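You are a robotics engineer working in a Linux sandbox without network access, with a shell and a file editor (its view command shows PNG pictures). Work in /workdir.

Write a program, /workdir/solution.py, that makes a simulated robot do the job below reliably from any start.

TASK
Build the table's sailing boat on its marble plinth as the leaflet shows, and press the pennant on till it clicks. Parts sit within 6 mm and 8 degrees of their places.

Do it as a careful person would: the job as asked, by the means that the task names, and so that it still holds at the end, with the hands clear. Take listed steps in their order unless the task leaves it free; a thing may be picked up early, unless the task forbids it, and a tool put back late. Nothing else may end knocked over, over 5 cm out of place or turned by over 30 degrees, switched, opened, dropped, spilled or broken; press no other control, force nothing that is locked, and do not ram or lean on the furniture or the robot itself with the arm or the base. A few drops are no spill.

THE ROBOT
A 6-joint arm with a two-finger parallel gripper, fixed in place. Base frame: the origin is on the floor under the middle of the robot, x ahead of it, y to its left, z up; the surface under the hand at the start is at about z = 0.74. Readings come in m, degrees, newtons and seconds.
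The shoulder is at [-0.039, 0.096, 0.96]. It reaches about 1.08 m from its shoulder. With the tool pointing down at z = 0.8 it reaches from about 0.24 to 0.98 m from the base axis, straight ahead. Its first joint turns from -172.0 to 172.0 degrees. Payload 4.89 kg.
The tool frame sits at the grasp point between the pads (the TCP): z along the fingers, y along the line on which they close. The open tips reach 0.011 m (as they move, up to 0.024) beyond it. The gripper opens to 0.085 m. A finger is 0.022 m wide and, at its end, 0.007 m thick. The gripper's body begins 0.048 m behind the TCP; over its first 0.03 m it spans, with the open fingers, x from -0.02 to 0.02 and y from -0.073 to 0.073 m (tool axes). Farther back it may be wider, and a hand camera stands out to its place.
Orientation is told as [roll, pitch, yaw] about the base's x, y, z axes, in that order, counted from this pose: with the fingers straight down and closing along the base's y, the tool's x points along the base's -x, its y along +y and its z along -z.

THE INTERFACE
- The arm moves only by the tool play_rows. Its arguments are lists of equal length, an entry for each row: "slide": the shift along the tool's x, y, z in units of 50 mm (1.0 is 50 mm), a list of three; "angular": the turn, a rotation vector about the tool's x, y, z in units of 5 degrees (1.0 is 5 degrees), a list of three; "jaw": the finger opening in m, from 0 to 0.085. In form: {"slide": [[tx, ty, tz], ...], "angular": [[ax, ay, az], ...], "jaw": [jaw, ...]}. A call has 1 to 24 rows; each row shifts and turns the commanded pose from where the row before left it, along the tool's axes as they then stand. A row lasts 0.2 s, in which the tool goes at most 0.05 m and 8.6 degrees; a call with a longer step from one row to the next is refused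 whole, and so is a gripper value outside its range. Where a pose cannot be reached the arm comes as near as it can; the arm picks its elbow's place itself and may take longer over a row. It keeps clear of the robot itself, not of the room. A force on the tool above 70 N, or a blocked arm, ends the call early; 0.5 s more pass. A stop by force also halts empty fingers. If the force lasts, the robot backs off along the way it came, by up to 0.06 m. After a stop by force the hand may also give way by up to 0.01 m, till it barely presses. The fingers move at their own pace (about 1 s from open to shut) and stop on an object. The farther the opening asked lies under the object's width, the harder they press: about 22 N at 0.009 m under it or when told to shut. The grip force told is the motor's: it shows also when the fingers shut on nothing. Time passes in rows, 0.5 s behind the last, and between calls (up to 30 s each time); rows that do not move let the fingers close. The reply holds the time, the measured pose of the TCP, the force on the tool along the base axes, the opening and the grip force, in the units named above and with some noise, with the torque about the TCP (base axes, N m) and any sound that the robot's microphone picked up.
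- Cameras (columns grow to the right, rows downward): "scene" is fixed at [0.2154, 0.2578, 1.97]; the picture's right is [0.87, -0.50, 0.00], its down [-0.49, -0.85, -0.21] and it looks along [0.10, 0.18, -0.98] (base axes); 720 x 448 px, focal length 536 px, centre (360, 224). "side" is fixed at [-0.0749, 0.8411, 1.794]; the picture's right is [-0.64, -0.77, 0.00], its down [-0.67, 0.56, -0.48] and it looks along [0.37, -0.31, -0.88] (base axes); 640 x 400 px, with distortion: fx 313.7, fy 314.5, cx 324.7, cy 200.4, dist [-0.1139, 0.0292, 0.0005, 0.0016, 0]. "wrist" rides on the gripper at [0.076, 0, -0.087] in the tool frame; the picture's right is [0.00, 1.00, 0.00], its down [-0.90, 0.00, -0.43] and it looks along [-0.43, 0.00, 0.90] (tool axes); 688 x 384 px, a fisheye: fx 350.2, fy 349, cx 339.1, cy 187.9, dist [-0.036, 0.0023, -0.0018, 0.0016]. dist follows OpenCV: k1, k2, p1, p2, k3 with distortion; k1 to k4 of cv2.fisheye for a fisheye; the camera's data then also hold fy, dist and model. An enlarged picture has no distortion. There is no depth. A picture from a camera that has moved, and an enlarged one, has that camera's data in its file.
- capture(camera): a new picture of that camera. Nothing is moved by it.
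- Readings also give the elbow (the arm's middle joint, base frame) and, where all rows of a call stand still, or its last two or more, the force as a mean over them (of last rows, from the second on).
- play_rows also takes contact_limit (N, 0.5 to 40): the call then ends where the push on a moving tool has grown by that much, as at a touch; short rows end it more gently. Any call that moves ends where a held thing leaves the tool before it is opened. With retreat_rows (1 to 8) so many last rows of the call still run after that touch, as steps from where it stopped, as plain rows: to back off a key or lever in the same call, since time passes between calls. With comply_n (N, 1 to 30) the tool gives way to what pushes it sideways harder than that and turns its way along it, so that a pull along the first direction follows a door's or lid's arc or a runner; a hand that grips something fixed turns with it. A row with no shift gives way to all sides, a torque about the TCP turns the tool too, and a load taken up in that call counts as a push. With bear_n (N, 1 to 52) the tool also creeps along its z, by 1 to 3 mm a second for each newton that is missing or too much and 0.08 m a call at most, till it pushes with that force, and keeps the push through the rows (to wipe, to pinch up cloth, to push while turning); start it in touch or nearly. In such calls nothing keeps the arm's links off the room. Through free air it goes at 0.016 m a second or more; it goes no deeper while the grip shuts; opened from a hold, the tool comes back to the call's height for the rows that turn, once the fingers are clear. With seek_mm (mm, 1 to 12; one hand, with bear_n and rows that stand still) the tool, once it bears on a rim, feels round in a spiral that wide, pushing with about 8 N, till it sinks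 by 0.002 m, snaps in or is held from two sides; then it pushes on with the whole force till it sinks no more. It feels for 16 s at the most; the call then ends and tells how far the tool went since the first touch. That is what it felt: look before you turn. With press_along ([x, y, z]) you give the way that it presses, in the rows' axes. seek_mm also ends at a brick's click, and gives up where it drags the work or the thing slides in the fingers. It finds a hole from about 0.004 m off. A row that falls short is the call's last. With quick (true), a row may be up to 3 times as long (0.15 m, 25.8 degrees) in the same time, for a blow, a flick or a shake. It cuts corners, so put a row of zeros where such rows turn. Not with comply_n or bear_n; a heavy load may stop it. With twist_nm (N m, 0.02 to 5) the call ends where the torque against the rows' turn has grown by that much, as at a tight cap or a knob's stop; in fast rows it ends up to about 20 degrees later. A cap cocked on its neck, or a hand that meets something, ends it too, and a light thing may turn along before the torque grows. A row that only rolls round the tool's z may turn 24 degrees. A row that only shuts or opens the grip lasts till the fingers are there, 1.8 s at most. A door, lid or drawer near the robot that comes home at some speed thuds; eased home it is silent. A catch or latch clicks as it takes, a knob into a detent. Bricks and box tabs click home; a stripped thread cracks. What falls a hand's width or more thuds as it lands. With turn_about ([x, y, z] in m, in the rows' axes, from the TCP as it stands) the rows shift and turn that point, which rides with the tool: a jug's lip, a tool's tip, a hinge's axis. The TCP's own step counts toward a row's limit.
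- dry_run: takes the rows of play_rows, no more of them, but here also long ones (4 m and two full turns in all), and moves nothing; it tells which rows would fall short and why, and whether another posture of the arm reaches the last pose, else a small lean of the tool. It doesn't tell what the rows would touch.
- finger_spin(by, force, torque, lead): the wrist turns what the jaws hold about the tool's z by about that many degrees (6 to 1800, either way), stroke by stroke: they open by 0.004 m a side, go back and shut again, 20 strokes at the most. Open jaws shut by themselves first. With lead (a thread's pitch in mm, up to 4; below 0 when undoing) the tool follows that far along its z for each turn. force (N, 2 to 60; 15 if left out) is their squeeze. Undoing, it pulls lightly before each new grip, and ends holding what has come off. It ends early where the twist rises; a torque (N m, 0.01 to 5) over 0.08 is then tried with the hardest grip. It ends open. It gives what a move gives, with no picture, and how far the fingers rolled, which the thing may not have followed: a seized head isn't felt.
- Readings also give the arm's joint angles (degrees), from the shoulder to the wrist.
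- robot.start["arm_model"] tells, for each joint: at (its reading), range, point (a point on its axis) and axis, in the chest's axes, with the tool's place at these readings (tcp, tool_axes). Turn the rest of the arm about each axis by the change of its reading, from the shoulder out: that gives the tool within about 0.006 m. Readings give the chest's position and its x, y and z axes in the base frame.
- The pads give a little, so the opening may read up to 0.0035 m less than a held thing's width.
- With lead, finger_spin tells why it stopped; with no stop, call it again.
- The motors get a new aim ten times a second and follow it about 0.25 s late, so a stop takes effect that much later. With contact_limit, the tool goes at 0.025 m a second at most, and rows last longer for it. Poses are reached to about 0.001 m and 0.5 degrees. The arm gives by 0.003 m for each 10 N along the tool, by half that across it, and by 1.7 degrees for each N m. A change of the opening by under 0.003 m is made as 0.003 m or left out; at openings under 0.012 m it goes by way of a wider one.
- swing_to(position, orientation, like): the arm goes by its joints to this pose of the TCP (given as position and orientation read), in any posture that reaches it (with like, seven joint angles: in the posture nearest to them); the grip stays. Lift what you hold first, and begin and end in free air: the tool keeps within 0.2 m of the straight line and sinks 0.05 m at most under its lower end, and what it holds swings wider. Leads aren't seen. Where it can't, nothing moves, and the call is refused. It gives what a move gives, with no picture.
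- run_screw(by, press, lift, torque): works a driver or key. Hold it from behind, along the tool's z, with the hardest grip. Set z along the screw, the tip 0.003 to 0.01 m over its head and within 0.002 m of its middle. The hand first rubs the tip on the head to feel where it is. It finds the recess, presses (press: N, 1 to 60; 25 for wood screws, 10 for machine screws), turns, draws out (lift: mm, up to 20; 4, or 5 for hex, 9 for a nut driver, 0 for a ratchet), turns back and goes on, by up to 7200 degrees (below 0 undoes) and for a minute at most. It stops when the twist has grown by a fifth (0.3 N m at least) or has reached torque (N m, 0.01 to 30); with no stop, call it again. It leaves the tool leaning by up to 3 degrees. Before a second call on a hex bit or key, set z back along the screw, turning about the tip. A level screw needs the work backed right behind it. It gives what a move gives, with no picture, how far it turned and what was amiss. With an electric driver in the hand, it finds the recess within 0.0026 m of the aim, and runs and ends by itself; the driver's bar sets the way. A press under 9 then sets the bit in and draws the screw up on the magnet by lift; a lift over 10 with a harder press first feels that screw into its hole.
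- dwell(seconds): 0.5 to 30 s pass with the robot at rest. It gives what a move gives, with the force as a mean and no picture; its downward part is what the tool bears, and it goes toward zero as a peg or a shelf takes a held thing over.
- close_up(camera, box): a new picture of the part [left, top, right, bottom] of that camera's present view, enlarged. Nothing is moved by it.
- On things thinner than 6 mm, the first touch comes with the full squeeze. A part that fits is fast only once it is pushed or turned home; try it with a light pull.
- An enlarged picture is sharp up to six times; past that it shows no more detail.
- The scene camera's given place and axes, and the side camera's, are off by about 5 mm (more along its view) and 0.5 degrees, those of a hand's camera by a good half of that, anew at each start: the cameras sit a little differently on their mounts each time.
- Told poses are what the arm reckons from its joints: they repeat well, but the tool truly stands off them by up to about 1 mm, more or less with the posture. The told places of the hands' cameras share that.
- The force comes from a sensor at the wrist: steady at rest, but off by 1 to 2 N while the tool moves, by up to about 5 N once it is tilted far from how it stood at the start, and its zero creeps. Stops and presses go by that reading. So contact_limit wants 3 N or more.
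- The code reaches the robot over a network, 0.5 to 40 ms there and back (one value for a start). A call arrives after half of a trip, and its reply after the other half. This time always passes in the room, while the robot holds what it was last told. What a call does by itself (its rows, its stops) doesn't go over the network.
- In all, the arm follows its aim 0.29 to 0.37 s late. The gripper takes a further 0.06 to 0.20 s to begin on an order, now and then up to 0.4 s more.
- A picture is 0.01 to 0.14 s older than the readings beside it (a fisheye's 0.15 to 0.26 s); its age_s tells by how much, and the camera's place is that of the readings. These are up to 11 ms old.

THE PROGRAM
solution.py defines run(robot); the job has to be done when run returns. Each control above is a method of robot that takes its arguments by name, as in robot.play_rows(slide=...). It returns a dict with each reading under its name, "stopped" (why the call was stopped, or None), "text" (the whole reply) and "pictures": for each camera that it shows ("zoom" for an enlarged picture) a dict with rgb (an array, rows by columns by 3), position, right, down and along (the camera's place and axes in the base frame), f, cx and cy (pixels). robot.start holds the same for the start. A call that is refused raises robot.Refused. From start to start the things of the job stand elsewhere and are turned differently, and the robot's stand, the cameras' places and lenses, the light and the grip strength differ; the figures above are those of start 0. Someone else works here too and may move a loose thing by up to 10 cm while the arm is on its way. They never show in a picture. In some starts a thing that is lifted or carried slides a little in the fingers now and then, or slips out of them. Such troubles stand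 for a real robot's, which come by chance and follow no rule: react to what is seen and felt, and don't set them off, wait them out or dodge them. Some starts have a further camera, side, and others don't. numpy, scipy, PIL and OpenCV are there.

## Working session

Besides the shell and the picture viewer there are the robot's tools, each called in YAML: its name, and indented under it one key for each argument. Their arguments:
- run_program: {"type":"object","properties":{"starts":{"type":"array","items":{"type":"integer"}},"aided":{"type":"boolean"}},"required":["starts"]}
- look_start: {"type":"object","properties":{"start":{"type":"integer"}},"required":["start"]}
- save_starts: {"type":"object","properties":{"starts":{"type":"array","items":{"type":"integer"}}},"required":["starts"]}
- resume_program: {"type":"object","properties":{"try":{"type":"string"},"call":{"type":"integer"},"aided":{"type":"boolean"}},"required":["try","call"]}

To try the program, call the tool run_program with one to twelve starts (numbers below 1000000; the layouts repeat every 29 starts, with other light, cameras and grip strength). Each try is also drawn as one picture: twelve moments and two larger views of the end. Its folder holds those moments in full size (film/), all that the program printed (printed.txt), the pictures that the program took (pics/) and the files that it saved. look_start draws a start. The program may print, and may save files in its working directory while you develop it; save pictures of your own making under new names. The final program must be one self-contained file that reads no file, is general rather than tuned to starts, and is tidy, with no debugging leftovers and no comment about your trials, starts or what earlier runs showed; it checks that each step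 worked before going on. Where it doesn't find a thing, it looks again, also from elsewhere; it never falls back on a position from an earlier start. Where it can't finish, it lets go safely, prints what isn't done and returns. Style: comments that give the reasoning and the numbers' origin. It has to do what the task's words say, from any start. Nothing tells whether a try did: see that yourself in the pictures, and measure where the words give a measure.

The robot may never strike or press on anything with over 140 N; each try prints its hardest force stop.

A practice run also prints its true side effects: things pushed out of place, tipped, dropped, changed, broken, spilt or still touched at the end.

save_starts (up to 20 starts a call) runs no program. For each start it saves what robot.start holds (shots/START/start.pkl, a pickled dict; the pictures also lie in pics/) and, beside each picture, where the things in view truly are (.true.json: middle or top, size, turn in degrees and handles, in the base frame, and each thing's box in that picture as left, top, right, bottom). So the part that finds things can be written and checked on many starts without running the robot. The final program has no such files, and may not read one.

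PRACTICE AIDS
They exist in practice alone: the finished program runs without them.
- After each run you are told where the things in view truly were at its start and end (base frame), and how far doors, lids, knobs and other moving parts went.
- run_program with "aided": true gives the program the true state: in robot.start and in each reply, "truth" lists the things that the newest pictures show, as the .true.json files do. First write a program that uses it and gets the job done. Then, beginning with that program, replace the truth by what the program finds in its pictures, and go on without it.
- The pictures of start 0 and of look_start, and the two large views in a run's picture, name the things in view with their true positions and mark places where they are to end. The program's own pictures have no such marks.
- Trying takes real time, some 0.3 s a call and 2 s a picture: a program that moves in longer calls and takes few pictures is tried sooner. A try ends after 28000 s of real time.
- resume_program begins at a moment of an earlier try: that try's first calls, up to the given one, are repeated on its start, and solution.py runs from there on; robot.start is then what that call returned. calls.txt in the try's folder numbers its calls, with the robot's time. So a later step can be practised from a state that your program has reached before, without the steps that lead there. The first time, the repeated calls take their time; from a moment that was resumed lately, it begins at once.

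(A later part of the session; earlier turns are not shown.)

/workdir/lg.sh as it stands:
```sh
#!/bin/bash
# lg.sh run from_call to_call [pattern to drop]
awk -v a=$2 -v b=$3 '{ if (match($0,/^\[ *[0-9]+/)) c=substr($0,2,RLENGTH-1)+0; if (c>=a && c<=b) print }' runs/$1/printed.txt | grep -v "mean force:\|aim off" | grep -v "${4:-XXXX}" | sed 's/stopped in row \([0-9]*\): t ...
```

```bash
cd /workdir; f() { ./lg.sh $1 $2 $3 "presence\|  \. " | cut -c1-135; }; grep -a -B3 "slipped" runs/018_start{2,4}/printed.txt | cut -c1-200; echo; f 018_start2 84 98; echo; f 018_start2 174 200; echo;  f 018_start2 316 326;  f 018_start2 354 366; echo; f 018_start2 394 428
```

```text
runs/018_start2/printed.txt-[ 58   119]   feel [-1.26 -1.18  9.51] [505.6 627.1 809.6] 0.0228
runs/018_start2/printed.txt-[ 58   119]  take_aim 0.35
runs/018_start2/printed.txt-[ 59   120]   . 24  [505.5 626.5 883.8] F [0.4, -0.1, -0.5] w 0.0 stopped in row 3: the held thing left the tool; the commanded pose is now the measured one
runs/018_start2/printed.txt:Trying again, as the hull has slipped out of the fingers.
--
runs/018_start4/printed.txt-[159   275]   feel [-0.08  1.17 -0.19] [351.  517.8 789.9] 0.0316
runs/018_start4/printed.txt-[159   275]  take_aim 0.35
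runs/018_start4/printed.txt-[160   279]   . 18  [315.5 420.3 799.2] F [-0.2, 0.0, -0.4] w 0.0 stopped in row 17: the held thing left the tool; the commanded pose is now the measured one
runs/018_start4/printed.txt:Trying again, as the wheel has slipped out of the fingers.

[ 86   166]   fit#75 hull q=0.91 d=0.00 moved [0.13 0.44 0.28] [-0.61  0.03 -0.1 ] err [ 0.34 -0.32 -0.83]
[ 86   166]   fit#76 plinth q=0.30 d=0.90 moved [ 0.45  0.85 -0.11] [0.   0.01 0.3 ] err [-0.67  0.31 -0.26]
[ 86   166]   relocate plinth
[ 86   166]    measure plinth 0.008
[ 93   183]     fit#77 plinth q=0.73 d=0.25 moved [ 0.42  0.1  -0.32] [-0.21  1.13 -0.11] err [-0.83 -0.46 -0.47]
[ 93   183]    measure -> True
[ 93   183]  take_aim -> False
[ 93   183]  study
[ 97   188]   fit#78 hull q=0.92 d=0.31 moved [-2.6  -0.22 -1.76] [ 0.74 -2.43  0.16] err [-1.5  -0.24  0.01]
[ 97   188]  study -> True
[ 97   188]  take_aim 0.44999999999999996

[174   295]   feel [-0.39  0.29 -0.68] [ 92.6 644.4 786.5] 0.0337
[174   295]  take_aim 0.35
[177   300]   fit#95 lifebuoy q=0.92 d=0.06 moved [-2.09 -0.34 -0.36] [ 0.38 -0.63 -8.4 ] err [-1.99  1.17  0.25]
[177   300]  take_aim -> False
[177   300]  study
[181   307]   fit#96 lifebuoy q=0.89 d=0.09 moved [-1.19 -1.08 -0.52] [ 0.04 -0.28 -8.47] err [-1.76  0.17 -0.83]
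[181   307]  study -> True
[181   307]  take_aim 0.44999999999999996
[184   311]   fit#97 lifebuoy q=0.94 d=0.04 moved [-0.34  0.9   2.39] [ 0.43 -0.76  0.9 ] err [-1.7   0.53 -0.92]
[184   311]  take_aim -> False
[184   311]  study
[188   318]   fit#98 lifebuoy q=0.87 d=0.09 moved [-0.69  0.18  3.23] [0.11 0.01 0.88] err [-1.51 -1.16  0.26]
[188   318]  study -> True
[188   318]  take_aim 0.55
[191   322]   fit#99 lifebuoy q=0.93 d=0.04 moved [-0.7   0.38 -0.15] [ 0.2  -0.6   0.04] err [-2.76  1.03  0.78]
[191   322]   fit#100 hull q=0.93 d=0.00 moved [ 0.05 -1.27 -0.26] [ 0.   -0.01 -0.04] err [-0.88 -0.44 -0.7 ]
[191   322]  take_aim -> True
[191   322]  lower
[194   330]  lower -> True
[194   330]  release
[196   333]   measure lifebuoy
[199   336]    fit#101 lifebuoy q=0.89 d=0.10 moved [ 0.75 -0.75  1.56] [ 0.4  -0.72 -0.05] err [-2.25  0.06 -0.24]
[199   336]   measure -> True
[199   336] DONE lifebuoy [ 0.75 -0.75  1.56] [ 0.4  -0.72 -0.05] cpu 46 pics 41
[199   336] build wheel
[199   336]  refresh
[200   336]  pick wheel
[200   336]   route
[200   336]   route -> hull w 0.032299999999999995 tcp [-20.21  -5.57  36.94] z [ 0.64  0.29 -0.71] 0.1s

[316   521]   feel [ 0.   -0.19 -1.23] [225.6 673.3 924.8] 0.0104
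[316   521]  take_aim 0.35
[319   525]   fit#114 mizzen q=0.88 d=0.47 moved [ 3.25 -0.03 -0.39] [-0.24 -1.58  0.49] err [ 0.91 -1.97  2.29]
[319   525]  take_aim -> False
[319   525]  study
[323   531]   fit#115 mizzen q=0.77 d=0.21 moved [ 2.24  0.06 -3.53] [-0.33 -1.76  0.68] err [-0.58 -0.29 -0.22]
[323   531]  study -> True
[323   531]  take_aim 0.44999999999999996
[326   535]   fit#116 mizzen q=0.95 d=0.01 moved [ 0.1  0.2 -0.3] [ 0.04  0.11 -0.39] err [ 0.11 -0.04 -0.97]
[326   535]   fit#117 hull q=0.75 d=0.70 moved [ 0.19  0.35 -0.22] [-0. -0. -0.] err [-0.78  1.15 -2.38]
[326   535]  take_aim -> True
[326   535]  lower
[354   581]   feel [-0.13  0.05 -1.27] [677.9 309.9 847.2] 0.008
[354   581]  take_aim 0.35
[357   584]   fit#120 jib q=0.43 d=0.54 moved [0.15 0.44 0.01] [ 0.75 -0.13  1.51] err [-0.37 -2.7   1.67]
[357   584]  take_aim -> False
[357   584]  study
[361   592]   fit#121 jib q=0.43 d=0.54 moved [ 0.41  0.28 -1.38] [ 0.41 -0.79  4.52] err [-1.56 -1.72  2.  ]
[361   592]   fit#122 jib q=0.69 d=0.28 moved [0.98 0.58 6.01] [ 0.1  -2.66 -0.26] err [-1.71  0.84 -1.63]
[361   592]   fit#123 jib q=0.69 d=0.28 moved [ 8.08  0.6  -0.14] [ 0.07 -2.67 -0.47] err [-1.47  0.78 -1.69]
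[361   592]   fit#124 jib q=0.40 d=0.57 moved [-5.25  0.45  2.05] [ 0.04 -1.09  3.11] err [-1.64 -3.21  0.51]
[361   592]   fit#125 jib q=0.43 d=0.54 moved [ 3.79  0.28 -1.12] [ 0.07 -8.76  4.56] err [-1.56 -1.73  1.99]
[361   592]   fit#126 jib q=0.43 d=0.54 moved [3.62 0.3  5.51] [ 0.04 -8.66  4.49] err [-2.64 -1.42  1.26]
[361   592]   fit#127 jib q=0.17 d=0.80 moved [ 5.9  -0.05 -0.19] [ 0.54 -6.73  3.29] err [-2.1   2.29  1.67]
[361   592]   fit#128 jib q=0.21 d=0.79 moved [-1.84  0.46 -1.07] [-0.27 -1.66  2.99] err [  0.39 -11.03   1.29]
[361   592]   fit#129 jib q=0.69 d=0.28 moved [-2.97  0.54 -0.55] [0.18 5.33 0.06] err [-0.8   0.31 -0.77]
[361   592]   fit#130 jib q=0.69 d=0.28 moved [-1.46  0.54  5.99] [ 0.25  5.32 -0.06] err [-1.95  0.91 -1.41]
[361   592]   fit#131 jib q=0.70 d=0.27 moved [ 4.84  0.57 -0.95] [ 0.15  5.31 -0.32] err [-1.53  0.77 -1.47]
[361   592]   fit#132 jib q=0.66 d=0.31 moved [-9.06  0.54  3.53] [0.08 5.32 0.48] err [-1.71 -0.63 -1.21]
[361   592]   fit#133 jib q=0.02 d=0.93 moved [-0.23 -0.   -0.04] [-0.17  0.09  1.09] err [  9.06 -13.19   5.84]
[361   592]   fit#134 jib q=0.03 d=0.92 moved [ 0.09  0.   -0.41] [ 0.07 -0.61  0.74] err [  1.53 -12.67   1.55]
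[361   592]   fit#135 jib q=0.09 d=0.91 moved [-0.31  0.21 -1.14] [-0.36  0.25 -0.87] err [ 6.31 -5.14  2.58]
[361   592]   fit#136 jib q=0.13 d=0.89 moved [0.73 0.53 0.08] [ 1.44 -0.88 -0.91] err [  6.04 -21.06   4.31]
[361   592]   fit#137 jib q=0.06 d=0.91 moved [-0.61  0.27  1.96] [0.41 4.81 1.12] err [-4.78  4.35 -1.94]
[361   592]   fit#138 jib q=0.13 d=0.91 moved [-3.9   0.62  0.49] [ 0.53  3.9  -0.01] err [-14.46   7.28  -8.45]
[361   592]   fit#139 jib q=0.14 d=0.84 moved [-0.42  0.58  1.86] [ 0.47  2.08 -1.29] err [-8.75 14.19 -5.92]
[361   592]   fit#140 jib q=0.05 d=0.94 moved [ 0.44 -0.09 -0.08] [-0.67  0.19  1.  ] err [-11.75  -2.12  -6.89]
[361   592]   fit#141 jib q=0.14 d=0.92 moved [0.28 0.06 0.06] [ 0.22  0.02 -2.27] err [ 13.49 -24.33   6.92]
[361   592]   fit#142 jib q=0.15 d=0.92 moved [0.45 0.42 0.36] [ 1.15  0.03 -2.28] err [  6.45 -24.58   3.55]
[361   592]   fit#143 jib q=0.06 d=0.92 moved [ 0.26 -0.13 -0.12] [-0.56 -0.44  0.15] err [ 10.47 -15.67   5.8 ]
[361   592]   fit#144 jib q=0.14 d=0.92 moved [0.95 0.15 0.03] [ 0.78 -0.42 -0.86] err [  9.99 -32.39   6.33]
[361   592]   fit#145 jib q=0.06 d=0.94 moved [-0.17 -0.04  0.36] [-0.26  0.35  2.1 ] err [-18.92  10.08 -10.06]
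[361   592]   fit#146 jib q=0.06 d=0.95 moved [-0.29  0.15 -0.04] [0.01 0.32 1.69] err [-26.13   9.93 -14.38]
[361   592]   fit#147 jib q=0.08 d=0.94 moved [-3.08  0.49  0.54] [1.33 2.08 0.92] err [-21.74  19.55 -11.11]
[361   592]   fit#148 jib q=0.07 d=0.94 moved [ 0.29 -0.25  0.17] [-0.76  0.18  1.42] err [-21.23   1.7  -12.12]
[361   592]   fit#149 jib q=0.00 d=0.89 moved [-0. -0. -0.] [-0.  0.  0.] err [ 14.18 -42.86   8.56]
[361   592]   fit#150 jib q=0.00 d=0.93 moved [ 0.  0. -0.] [0. 0. 0.] err [  7.27 -42.85   4.53]
[361   592]   fit#151 jib q=0.00 d=0.93 moved [ 0. -0. -0.] [0. 0. 0.] err [ 11.62 -34.86   7.02]
[361   592]   fit#152 jib q=0.06 d=0.87 moved [-0.9  -0.02 -0.34] [-0.19  0.13  0.27] err [ 11.88 -50.12   7.21]
[361   592]   fit#153 jib q=0.08 d=0.94 moved [-0.37 -0.24  0.2 ] [-0.57  0.25  1.66] err [-35.53   9.86 -20.12]
[361   592]   fit#154 jib q=0.07 d=0.95 moved [-0.33 -0.09 -0.21] [-0.1   0.4   2.04] err [-42.67   9.47 -23.66]
[361   592]   fit#155 jib q=0.06 d=0.95 moved [-0.14 -0.06 -0.36] [0.23 0.65 1.13] err [-37.91  17.24 -21.09]
[361   592]   fit#156 jib q=0.07 d=0.94 moved [-0.48 -0.43 -0.29] [-0.84  0.79  2.09] err [-37.93   1.46 -21.35]
[361   592]  study -> True
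[361   592]  take_aim 0.44999999999999996
[364   599]   fit#157 jib q=0.76 d=0.02 moved [ 0.32 -0.01  0.09] [ 0.22 -0.23  0.63] err [-0.78  0.88 -1.92]
[364   599]   fit#158 hull q=0.74 d=0.59 moved [ 0.6  -0.96  0.14] [-0.    0.   -0.01] err [-1.04  0.04 -2.25]
[364   599]  take_aim -> True
[364   599]  lower

[394   646]   feel [ 0.08  0.45 -0.83] [269.7 731.3 982.3] 0.0109
[394   646]  take_aim 0.35
[397   650]   fit#164 main sail q=0.19 d=0.79 moved [ 0.18  0.25 -0.05] [-0.03 -0.03 -1.02] err [-4.43 -0.33  1.  ]
[397   650]  take_aim -> False
[397   650]  study
[401   656]   fit#165 main sail q=0.51 d=0.48 moved [ 3.42  0.08 -1.23] [-0.09 -0.75 -1.96] err [-3.06  0.48  1.28]
[401   656]   fit#166 main sail q=0.50 d=0.49 moved [3.85 0.05 6.26] [-0.1  -0.74 -1.97] err [-3.51  0.03  1.04]
[401   656]   fit#167 main sail q=0.50 d=0.49 moved [-4.05  0.06  1.18] [-0.08 -0.74 -1.96] err [-3.59 -0.07  1.02]
[401   656]   fit#168 main sail q=0.32 d=0.67 moved [3.98 0.73 1.37] [ 0.11  0.25 -1.72] err [-2.61  6.57  1.38]
[401   656]   fit#169 main sail q=0.51 d=0.48 moved [-18.76   0.08  -0.14] [-0.23  7.24 -1.93] err [-3.06  0.48  1.3 ]
[401   656]   fit#170 main sail q=0.33 d=0.76 moved [-18.17   0.08   0.93] [-0.21  7.15 -1.92] err [-9.08  0.17 -2.14]
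[401   656]   fit#171 main sail q=0.11 d=0.91 moved [ 0.1  -1.93 -1.67] [-0.66 -0.38 -1.87] err [-11.49 -16.58  -2.06]
[401   656]   fit#172 main sail q=0.51 d=0.48 moved [-10.97   0.1    2.44] [-0.24  7.24 -1.92] err [-2.5   1.13  1.6 ]
[401   656]   fit#173 main sail q=0.40 d=0.59 moved [23.64  0.19 -0.07] [ 0.07 -7.91 -1.91] err [-2.98  1.36  1.33]
[401   656]   fit#174 main sail q=0.50 d=0.49 moved [24.98  0.05  8.2 ] [ 0.04 -8.73 -1.99] err [-3.56 -0.02  1.  ]
[401   656]   fit#175 main sail q=0.50 d=0.49 moved [17.77  0.07  2.17] [ 0.06 -8.73 -1.96] err [-3.55 -0.03  1.04]
[401   656]   fit#176 main sail q=0.33 d=0.66 moved [25.37  0.93  3.21] [ 0.33 -7.71 -1.65] err [-2.73  6.92  1.27]
[401   656]   fit#177 main sail q=0.09 d=0.96 moved [ 2.59 -3.81 -1.96] [-1.37 -1.28 -2.18] err [-13.96 -25.96  -2.74]
[401   656]   fit#178 main sail q=0.10 d=0.97 moved [-5.27 -2.52 -0.36] [-0.89  1.49 -1.77] err [-18.66 -20.83  -5.76]
[401   656]   fit#179 main sail q=0.11 d=0.92 moved [11.05 -7.61  0.8 ] [-2.47 -3.49 -3.24] err [-15.14 -39.09  -1.82]
[401   656]   fit#180 main sail q=0.11 d=0.96 moved [-2.83 -2.36 -0.26] [-1.08  0.83 -1.88] err [-14.02 -14.43  -3.68]
[401   656]   fit#181 main sail q=0.16 d=0.95 moved [4.83 3.11 1.83] [ 1.01 -1.07 -0.51] err [14.6  21.83 11.09]
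[401   656]   fit#182 main sail q=0.18 d=0.88 moved [1.22 3.02 0.53] [ 0.97  0.72 -0.68] err [ 8.18 22.88  7.3 ]
[401   656]   fit#183 main sail q=0.16 d=0.96 moved [1.5  2.1  0.46] [ 0.72  0.03 -0.95] err [11.99 15.72  9.9 ]
[401   656]   fit#184 main sail q=0.15 d=0.96 moved [-1.1   2.7  -1.09] [ 0.79  0.42 -0.88] err [11.76 34.06  9.25]
[401   656]   fit#185 main sail q=0.08 d=0.96 moved [ -3.09 -11.29  -0.49] [-4.23  0.67 -5.84] err [-14.9  -45.45  -2.54]
[401   656]   fit#186 main sail q=0.09 d=0.97 moved [ -3.09 -10.23   0.74] [-3.72  0.88 -4.97] err [-20.83 -44.77  -5.57]
[401   656]   fit#187 main sail q=0.09 d=0.97 moved [ -0.34 -12.58   1.16] [-4.1  -0.14 -7.02] err [-16.19 -54.45  -2.74]
[401   656]   fit#188 main sail q=0.09 d=0.97 moved [ 1.6  -8.35  0.36] [-3.21 -0.65 -3.02] err [-16.72 -39.6   -2.77]
[401   656]   fit#189 main sail q=0.14 d=0.94 moved [3.78 2.26 0.39] [ 0.66 -0.63 -0.62] err [29.33 35.73 19.93]
[401   656]   fit#190 main sail q=0.17 d=0.85 moved [5.9  2.63 0.65] [ 0.82 -1.66 -0.64] err [21.69 35.44 15.31]
[401   656]   fit#191 main sail q=0.14 d=0.94 moved [3.29 1.81 1.04] [ 0.59 -0.82 -0.87] err [27.36 28.09 18.95]
[401   656]   fit#192 main sail q=0.09 d=0.90 moved [-0.66 -1.11 -1.47] [-0.45  0.17 -1.22] err [26.68 47.2  20.  ]
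[401   656]   fit#193 main sail q=0.07 d=0.97 moved [-4.58  3.93 -0.18] [1.37 1.45 1.44] err [ -7.22 -80.51  -0.02]
[401   656]   fit#194 main sail q=0.10 d=0.96 moved [-9.57  0.62  0.82] [0.17 2.95 0.07] err [-15.42 -77.02  -4.11]
[401   656]   fit#195 main sail q=0.07 d=0.97 moved [ 4.52  1.17 -0.75] [ 0.28 -1.15  0.63] err [ -7.53 -93.86   0.52]
[401   656]   fit#196 main sail q=0.09 d=0.96 moved [-7.03  0.58  1.04] [0.17 2.43 0.04] err [ -9.91 -70.2   -0.9 ]
[401   656]   fit#197 main sail q=0.11 d=0.90 moved [-4.23 -0.8  -1.11] [-0.25  1.7  -1.28] err [62.41 49.19 40.54]
[401   656]   fit#198 main sail q=0.11 d=0.94 moved [-5.11 -0.42 -0.48] [-0.06  2.15 -1.41] err [56.27 48.53 36.74]
[401   656]   fit#199 main sail q=0.10 d=0.94 moved [-0.13 -0.34 -1.61] [ 0.01  0.48 -1.25] err [57.42 41.01 37.54]
[401   656]   fit#200 main sail q=0.12 d=0.88 moved [-1.05 -0.66 -1.96] [-0.19  0.67 -1.37] err [57.81 57.54 37.71]
[401   656]  study -> True
[401   656]  take_aim 0.44999999999999996
[404   668]   fit#201 main sail q=0.33 d=0.65 moved [-0.17 -0.11 -0.04] [-0.19 -0.04 -0.37] err [-2.62 -1.21 -1.53]
[404   668]  take_aim -> False
[404   668]  study
[408   676]   fit#202 main sail q=0.51 d=0.48 moved [ 0.37  0.61 -0.36] [ 0.1  -0.02 -0.15] err [-2.85  0.33  1.12]
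[408   676]   fit#203 main sail q=0.33 d=0.75 moved [ 0.67  0.63 -0.27] [ 0.12 -0.1  -0.17] err [-9.74  0.14 -2.89]
[408   676]   fit#204 main sail q=0.50 d=0.49 moved [-7.02  0.31  2.07] [ 0.09 -0.   -0.13] err [-3.43 -0.26  0.83]
[408   676]   fit#205 main sail q=0.33 d=0.66 moved [0.75 1.35 1.97] [0.33 0.98 0.1 ] err [-2.6   6.61  1.02]
[408   676]   fit#206 main sail q=0.51 d=0.48 moved [-21.85  -0.15   0.96] [-0.18  7.97 -0.11] err [-2.86  0.34  1.14]
[408   676]   fit#207 main sail q=0.33 d=0.75 moved [-21.61  -0.12   1.12] [-0.16  7.89 -0.14] err [-9.66  0.23 -2.83]
[408   676]   fit#208 main sail q=0.25 d=0.82 moved [-28.98  -0.39   0.1 ] [-0.21  9.13  0.5 ] err [-6.53 -2.29 -0.46]
[408   676]   fit#209 main sail q=0.51 d=0.48 moved [-14.04   0.15   3.49] [-0.17  7.97 -0.1 ] err [-2.25  1.01  1.46]
[408   676]   fit#210 main sail q=0.51 d=0.48 moved [22.55  1.37  1.43] [ 0.39 -8.01 -0.18] err [-2.84  0.34  1.1 ]
[408   676]   fit#211 main sail q=0.50 d=0.49 moved [22.1   1.3   8.81] [ 0.37 -7.99 -0.19] err [-3.36 -0.19  0.81]
[408   676]   fit#212 main sail q=0.50 d=0.49 moved [14.84  1.06  2.84] [ 0.37 -7.99 -0.15] err [-3.39 -0.22  0.84]
[408   676]   fit#213 main sail q=0.33 d=0.66 moved [22.59  2.12  3.48] [ 0.6  -7.    0.11] err [-2.85  6.65  0.86]
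[408   676]   fit#214 main sail q=0.15 d=0.97 moved [-5.24 -0.1  -1.26] [ 0.04  1.24 -1.17] err [-12.14 -23.55  -4.46]
[408   676]   fit#215 main sail q=0.11 d=0.97 moved [-6.23 -2.64 -0.42] [-0.88  1.51 -0.26] err [-19.39 -22.54  -6.39]
[408   676]   fit#216 main sail q=0.16 d=0.91 moved [ 8.89 -2.54  0.92] [-0.78 -2.95 -1.96] err [-14.   -40.02  -4.4 ]
[408   676]   fit#217 main sail q=0.11 d=0.96 moved [ 0.42 -2.31 -1.24] [-0.93 -0.19 -0.21] err [-15.55 -19.35  -4.4 ]
[408   676]   fit#218 main sail q=0.16 d=0.95 moved [0.09 3.57 0.3 ] [1.16 0.54 1.34] err [13.49 22.74 10.1 ]
[408   676]   fit#219 main sail q=0.18 d=0.91 moved [6.76 3.58 1.21] [ 1.17 -1.81  1.05] err [ 4.84 19.72  4.99]
[408   676]   fit#220 main sail q=0.18 d=0.91 moved [ 2.39  2.85 -2.33] [ 1.   -0.71  0.85] err [ 7.63 15.26  6.92]
[408   676]   fit#221 main sail q=0.15 d=0.92 moved [-2.24  3.4  -3.38] [1.1  0.57 0.84] err [ 8.71 34.    6.79]
[408   676]   fit#222 main sail q=0.10 d=0.97 moved [ -2.65 -11.27   1.74] [-4.12  0.35 -4.7 ] err [-13.27 -46.99  -1.88]
[408   676]   fit#223 main sail q=0.09 d=0.97 moved [ -4.93 -10.5    2.09] [-3.73  1.33 -4.62] err [-19.67 -45.54  -5.82]
[408   676]   fit#224 main sail q=0.09 d=0.96 moved [ -2.98 -12.29   0.39] [-4.08  1.04 -5.11] err [-16.58 -55.96  -2.81]
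[408   676]   fit#225 main sail q=0.11 d=0.97 moved [  1.2  -10.25   1.74] [-3.93 -0.77 -4.52] err [-15.13 -41.43  -3.66]
[408   676]   fit#226 main sail q=0.15 d=0.93 moved [ 0.97  3.37 -1.56] [ 1.05 -0.43  1.44] err [27.33 37.88 18.17]
[408   676]   fit#227 main sail q=0.18 d=0.87 moved [5.6  3.19 1.21] [ 0.99 -1.18  1.18] err [20.35 33.69 14.17]
[408   676]   fit#228 main sail q=0.15 d=0.95 moved [-0.11  2.79 -1.27] [0.92 0.17 1.2 ] err [25.33 29.72 17.29]
[408   676]   fit#229 main sail q=0.08 d=0.91 moved [-0.42 -0.82 -0.38] [-0.29  0.32  0.5 ] err [25.54 45.34 18.88]
[408   676]   fit#230 main sail q=0.10 d=0.97 moved [-13.01  -1.91   0.34] [-0.62  4.55  1.  ] err [ -8.36 -78.47   0.99]
[408   676]   fit#231 main sail q=0.08 d=0.97 moved [-10.55   1.44   0.73] [0.63 3.3  2.28] err [-14.73 -79.34  -3.35]
[408   676]   fit#232 main sail q=0.07 d=0.97 moved [ 2.07 -0.95 -0.17] [-0.47 -0.77  1.5 ] err [ -7.78 -94.64   1.47]
[408   676]   fit#233 main sail q=0.08 d=0.97 moved [-12.08   0.28   0.93] [0.19 3.95 1.74] err [-10.54 -70.41  -0.87]
[408   676]   fit#234 main sail q=0.10 d=0.90 moved [-4.72 -0.7  -3.3 ] [-0.23  2.09  0.55] err [59.4  51.05 38.38]
[408   676]   fit#235 main sail q=0.10 d=0.94 moved [-0.13  0.33 -0.9 ] [0.09 0.31 0.83] err [51.59 49.   33.56]
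[408   676]   fit#236 main sail q=0.13 d=0.95 moved [-1.85  0.53 -2.16] [-0.07  1.03  1.43] err [56.04 41.96 36.24]
[408   676]   fit#237 main sail q=0.12 d=0.89 moved [-4.49 -0.74 -1.36] [-0.2   1.9   0.28] err [57.83 57.62 37.26]
[408   676]  study -> True
[408   676]  take_aim 0.55
[411   688]   fit#238 main sail q=0.33 d=0.66 moved [-0.73 -0.55  0.13] [-0.24  0.22 -0.51] err [-2.51 -0.65 -1.51]
[411   688]  take_aim -> False
[411   688]  study
[415   694]   fit#239 main sail q=0.53 d=0.46 moved [-0.34 -0.3  -0.29] [-0.06  0.06 -0.52] err [-2.64  0.61  1.01]
[415   694]   fit#240 main sail q=0.53 d=0.46 moved [ 0.28 -0.31  7.12] [-0.07  0.06 -0.51] err [-3.16  0.09  0.75]
[415   694]   fit#241 main sail q=0.53 d=0.46 moved [-7.67 -0.65  2.58] [-0.1   0.1  -0.51] err [-2.84 -0.06  0.94]
[415   694]   fit#242 main sail q=0.53 d=0.46 moved [6.87 0.02 3.41] [-0.05  0.07 -0.5 ] err [-1.93  1.43  1.4 ]
[415   694]   fit#243 main sail q=0.53 d=0.46 moved [-22.6   -1.12   1.11] [-0.39  8.05 -0.44] err [-2.65  0.64  1.07]
[415   694]   fit#244 main sail q=0.30 d=0.71 moved [-21.7   -1.14   1.82] [-0.4   7.92 -0.24] err [-9.02  0.03 -2.43]
[415   694]   fit#245 main sail q=0.13 d=0.91 moved [-13.13  -1.02  -1.76] [-0.3   3.8   0.35] err [-10.12 -11.53  -2.38]
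[415   694]   fit#246 main sail q=0.53 d=0.46 moved [-14.78  -0.79   3.58] [-0.38  8.05 -0.46] err [-2.08  1.27  1.35]
[415   694]   fit#247 main sail q=0.53 d=0.46 moved [21.87  0.52  1.44] [ 0.27 -7.93 -0.54] err [-2.64  0.62  1.  ]
[415   694]   fit#248 main sail q=0.54 d=0.46 moved [21.51  0.47  8.78] [ 0.26 -7.91 -0.55] err [-3.21  0.03  0.69]
[415   694]   fit#249 main sail q=0.53 d=0.46 moved [14.17  0.15  3.77] [ 0.23 -7.88 -0.51] err [-2.38 -0.1   1.21]
[415   694]   fit#250 main sail q=0.30 d=0.70 moved [22.88  1.06  4.49] [ 0.35 -6.7  -0.22] err [-1.82  5.56  1.42]
[415   694]   fit#251 main sail q=0.17 d=0.95 moved [13.22 -4.8   0.89] [-1.7  -4.42 -2.75] err [-11.62 -35.24  -3.37]
[415   694]   fit#252 main sail q=0.15 d=0.97 moved [ 8.44 -4.05 -0.86] [-1.34 -2.91 -2.71] err [-19.45 -32.69  -8.29]
[415   694]   fit#253 main sail q=0.16 d=0.90 moved [ 6.48 -3.52 -0.  ] [-1.04 -2.21 -2.  ] err [-14.44 -39.17  -4.85]
[415   694]   fit#254 main sail q=0.13 d=0.96 moved [-11.05  -1.16  -1.12] [-0.44  3.68  0.41] err [-14.1  -12.98  -4.61]
[415   694]   fit#255 main sail q=0.19 d=0.84 moved [25.1   2.43 -1.07] [ 0.9  -8.51  0.46] err [ 2.01 12.77  3.56]
[415   694]   fit#256 main sail q=0.19 d=0.83 moved [28.69  2.01  5.45] [ 0.79 -9.59  0.14] err [-1.06  8.99  1.87]
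[415   694]   fit#257 main sail q=0.17 d=0.90 moved [17.03  1.59  0.  ] [ 0.71 -6.45  0.24] err [3.3  9.12 4.56]
[415   694]   fit#258 main sail q=0.16 d=0.91 moved [26.8   3.55  0.48] [ 1.21 -8.68  0.74] err [ 0.37 18.91  2.12]
[415   694]   fit#259 main sail q=0.13 d=0.97 moved [-5.95 -3.83  0.49] [-1.43  1.97 -1.17] err [-12.62 -46.12  -3.48]
[415   694]   fit#260 main sail q=0.13 d=0.97 moved [-9.46 -5.13  0.72] [-1.82  3.09 -1.95] err [-19.69 -43.93  -7.49]
[415   694]   fit#261 main sail q=0.11 d=0.91 moved [ -9.1  -11.23   0.29] [-3.82  3.94 -4.14] err [-15.45 -53.41  -3.03]
[415   694]   fit#262 main sail q=0.14 d=0.97 moved [-3.81 -3.01  0.09] [-1.12  0.88 -1.15] err [-15.62 -39.34  -5.66]
[415   694]   fit#263 main sail q=0.13 d=0.97 moved [ 4.31  2.96 -0.13] [ 1.13 -1.54  1.  ] err [26.83 35.98 17.73]
[415   694]   fit#264 main sail q=0.16 d=0.91 moved [6.49 3.47 1.19] [ 1.2  -1.55  1.54] err [19.83 33.44 13.81]
[415   694]   fit#265 main sail q=0.14 d=0.96 moved [-0.05  3.05 -1.37] [ 1.13 -0.01  1.67] err [25.09 29.91 17.17]
[415   694]   fit#266 main sail q=0.07 d=0.96 moved [2.18 0.47 1.08] [ 0.05 -0.3   1.49] err [25.45 43.24 18.55]
[415   694]   fit#267 main sail q=0.05 d=0.97 moved [-4.03  1.24  0.08] [0.44 0.86 0.12] err [ -5.15 -83.69  -0.7 ]
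[415   694]   fit#268 main sail q=0.04 d=0.97 moved [-1.17  0.77  0.16] [ 0.25  0.48 -0.24] err [-10.5  -85.19  -3.8 ]
[415   694]   fit#269 main sail q=0.09 d=0.97 moved [-8.47  2.2   0.37] [0.8  2.45 3.45] err [ -9.65 -89.2   -0.87]
[415   694]   fit#270 main sail q=0.04 d=0.97 moved [1.8  1.29 0.24] [ 0.49 -0.84 -0.15] err [ -5.78 -78.7   -1.18]
[415   694]   fit#271 main sail q=0.09 d=0.96 moved [1.99 0.   0.29] [-0.13 -0.5   1.54] err [57.75 48.08 37.61]
[415   694]   fit#272 main sail q=0.09 d=0.96 moved [5.24 0.31 1.54] [-0.01 -1.81  1.41] err [49.94 47.12 32.87]
[415   694]   fit#273 main sail q=0.09 d=0.97 moved [ 2.59 -0.05 -0.24] [-0.15 -0.8   1.58] err [54.58 40.62 35.87]
[415   694]   fit#274 main sail q=0.07 d=0.96 moved [ 3.2  -0.65 -0.73] [-0.25 -0.98  0.97] err [54.04 56.92 35.49]
[415   694]  study -> True
[415   694]  take_aim 0.65
[418   706]   fit#275 main sail q=0.36 d=0.67 moved [ 0.24 -0.49  0.18] [-0.14 -0.09 -0.17] err [-1.97 -1.63 -2.1 ]
[418   706]  take_aim -> False
[418   706]  study
[422   713]   fit#276 main sail q=0.53 d=0.46 moved [0.13 0.38 0.04] [ 0.03 -0.04 -0.19] err [-3.11  0.46  1.13]
[422   713]   fit#277 main sail q=0.53 d=0.46 moved [0.75 0.36 7.48] [ 0.02 -0.06 -0.14] err [-3.62 -0.04  0.9 ]
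[422   713]   fit#278 main sail q=0.53 d=0.46 moved [-7.23  0.    2.43] [ 0.03 -0.02 -0.15] err [-3.73 -0.17  0.84]
[422   713]   fit#279 main sail q=0.53 d=0.46 moved [7.38 0.74 3.69] [ 0.03 -0.04 -0.22] err [-2.43  1.23  1.46]
[422   713]   fit#280 main sail q=0.53 d=0.46 moved [-22.09  -0.63   1.39] [-0.34  7.94 -0.1 ] err [-3.12  0.46  1.2 ]
[422   713]   fit#281 main sail q=0.29 d=0.72 moved [-21.4   -0.65   1.57] [-0.35  7.82  0.07] err [-9.97 -0.02 -2.6 ]
[422   713]   fit#282 main sail q=0.22 d=0.86 moved [-29.04  -0.85   0.94] [-0.28  8.93  0.73] err [-6.63 -2.05 -0.09]
[422   713]   fit#283 main sail q=0.53 d=0.46 moved [-14.48  -0.26   4.09] [-0.34  7.95 -0.14] err [-2.37  1.32  1.55]
[422   713]   fit#284 main sail q=0.53 d=0.46 moved [22.34  1.4   1.81] [ 0.42 -8.03 -0.23] err [-3.1   0.44  1.1 ]
[422   713]   fit#285 main sail q=0.53 d=0.47 moved [21.92  1.33  9.15] [ 0.4  -8.01 -0.24] err [-3.66 -0.09  0.8 ]
[422   713]   fit#286 main sail q=0.52 d=0.47 moved [14.51  0.97  4.06] [ 0.38 -7.97 -0.16] err [-2.91 -0.14  1.32]
[422   713]   fit#287 main sail q=0.29 d=0.70 moved [21.9   2.24  4.1 ] [ 0.65 -6.71  0.18] err [-2.66  6.79  1.2 ]
[422   713]   fit#288 main sail q=0.15 d=0.96 moved [14.38 -3.48  1.08] [-1.12 -4.74 -2.23] err [-12.43 -35.82  -3.09]
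[422   713]   fit#289 main sail q=0.18 d=0.97 moved [16.23 -3.86  0.06] [-1.22 -5.25 -2.51] err [-20.28 -37.43  -7.58]
[422   713]   fit#290 main sail q=0.17 d=0.91 moved [ 7.05 -3.72  0.21] [-1.19 -2.31 -2.1 ] err [-15.17 -39.43  -4.54]
[422   713]   fit#291 main sail q=0.17 d=0.96 moved [-4.4  -0.49 -1.69] [-0.29  1.11 -1.22] err [-15.38 -16.68  -6.54]
[422   713]   fit#292 main sail q=0.19 d=0.82 moved [29.78  3.59  0.85] [  1.19 -10.39   0.71] err [ 0.77 10.71  3.18]
[422   713]   fit#293 main sail q=0.17 d=0.92 moved [19.5   3.54  1.44] [ 1.17 -6.36  0.78] err [-0.83 14.41  2.05]
[422   713]   fit#294 main sail q=0.17 d=0.91 moved [12.81  2.71 -1.19] [ 0.97 -4.74  0.71] err [ 3.65 11.17  4.99]
[422   713]   fit#295 main sail q=0.16 d=0.91 moved [27.76  6.04  0.62] [ 1.94 -9.1   1.6 ] err [-0.48 18.77  1.65]
[422   713]   fit#296 main sail q=0.11 d=0.97 moved [-6.   -2.71  0.52] [-0.94  2.04 -0.67] err [-13.46 -46.05  -3.29]
[422   713]   fit#297 main sail q=0.14 d=0.96 moved [-9.58 -7.43  1.33] [-2.65  3.18 -2.82] err [-20.42 -43.6   -6.66]
[422   713]   fit#298 main sail q=0.10 d=0.96 moved [-10.26  -2.77  -0.2 ] [-0.9   2.98 -0.44] err [-17.55 -51.54  -5.44]
[422   713]   fit#299 main sail q=0.14 d=0.97 moved [-3.1  -7.21  0.97] [-2.71  0.73 -2.86] err [-16.16 -39.45  -4.47]
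[422   713]   fit#300 main sail q=0.12 d=0.97 moved [ 2.8   3.85 -0.13] [ 1.32 -0.73  1.28] err [27.12 36.18 18.03]
[422   713]   fit#301 main sail q=0.17 d=0.90 moved [6.14 4.38 1.59] [ 1.42 -1.37  1.78] err [19.87 33.46 14.  ]
[422   713]   fit#302 main sail q=0.15 d=0.95 moved [ 0.22  3.9  -1.32] [1.33 0.04 1.9 ] err [24.59 29.8  17.05]
[422   713]   fit#303 main sail q=0.06 d=0.96 moved [-1.28 -0.1   0.15] [-0.03  0.62  0.92] err [25.82 45.46 19.21]
[422   713]   fit#304 main sail q=0.05 d=0.97 moved [-4.73  3.24 -0.19] [1.16 1.28 1.07] err [ -6.08 -83.73  -0.78]
[422   713]   fit#305 main sail q=0.05 d=0.97 moved [ 0.07  2.12 -0.08] [ 0.75 -0.04  0.44] err [-11.46 -86.16  -3.67]
[422   713]   fit#306 main sail q=0.04 d=0.97 moved [-9.56  3.36  0.17] [1.17 2.78 1.23] err [ -9.87 -88.92  -3.08]
[422   713]   fit#307 main sail q=0.05 d=0.97 moved [1.57 2.14 0.24] [ 0.82 -0.92  0.27] err [ -7.06 -78.69  -1.21]
[422   713]   fit#308 main sail q=0.08 d=0.96 moved [3.01 0.8  0.68] [ 0.31 -0.89  1.28] err [57.22 47.93 37.36]
[422   713]   fit#309 main sail q=0.10 d=0.96 moved [5.77 1.39 2.1 ] [ 0.33 -1.87  1.66] err [49.64 46.62 32.79]
[422   713]   fit#310 main sail q=0.08 d=0.97 moved [4.23 1.65 0.17] [ 0.35 -1.41  2.2 ] err [53.72 40.4  35.38]
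[422   713]   fit#311 main sail q=0.07 d=0.97 moved [ 3.73  0.28 -0.42] [ 0.11 -1.07  0.88] err [53.73 56.68 35.24]
[422   713]  study -> True
[422   713]  take_aim 0.75
[425   725]   fit#312 main sail q=0.35 d=0.70 moved [-0.09 -0.41  0.14] [-0.14  0.03 -0.07] err [-2.92 -1.24 -1.25]
[425   725]   fit#313 hull q=0.91 d=0.04 moved [0.24 0.03 0.29] [ 0.   -0.   -0.29] err [-0.84 -0.1  -1.96]
[425   725]  take_aim -> True
[425   725]  lower
```

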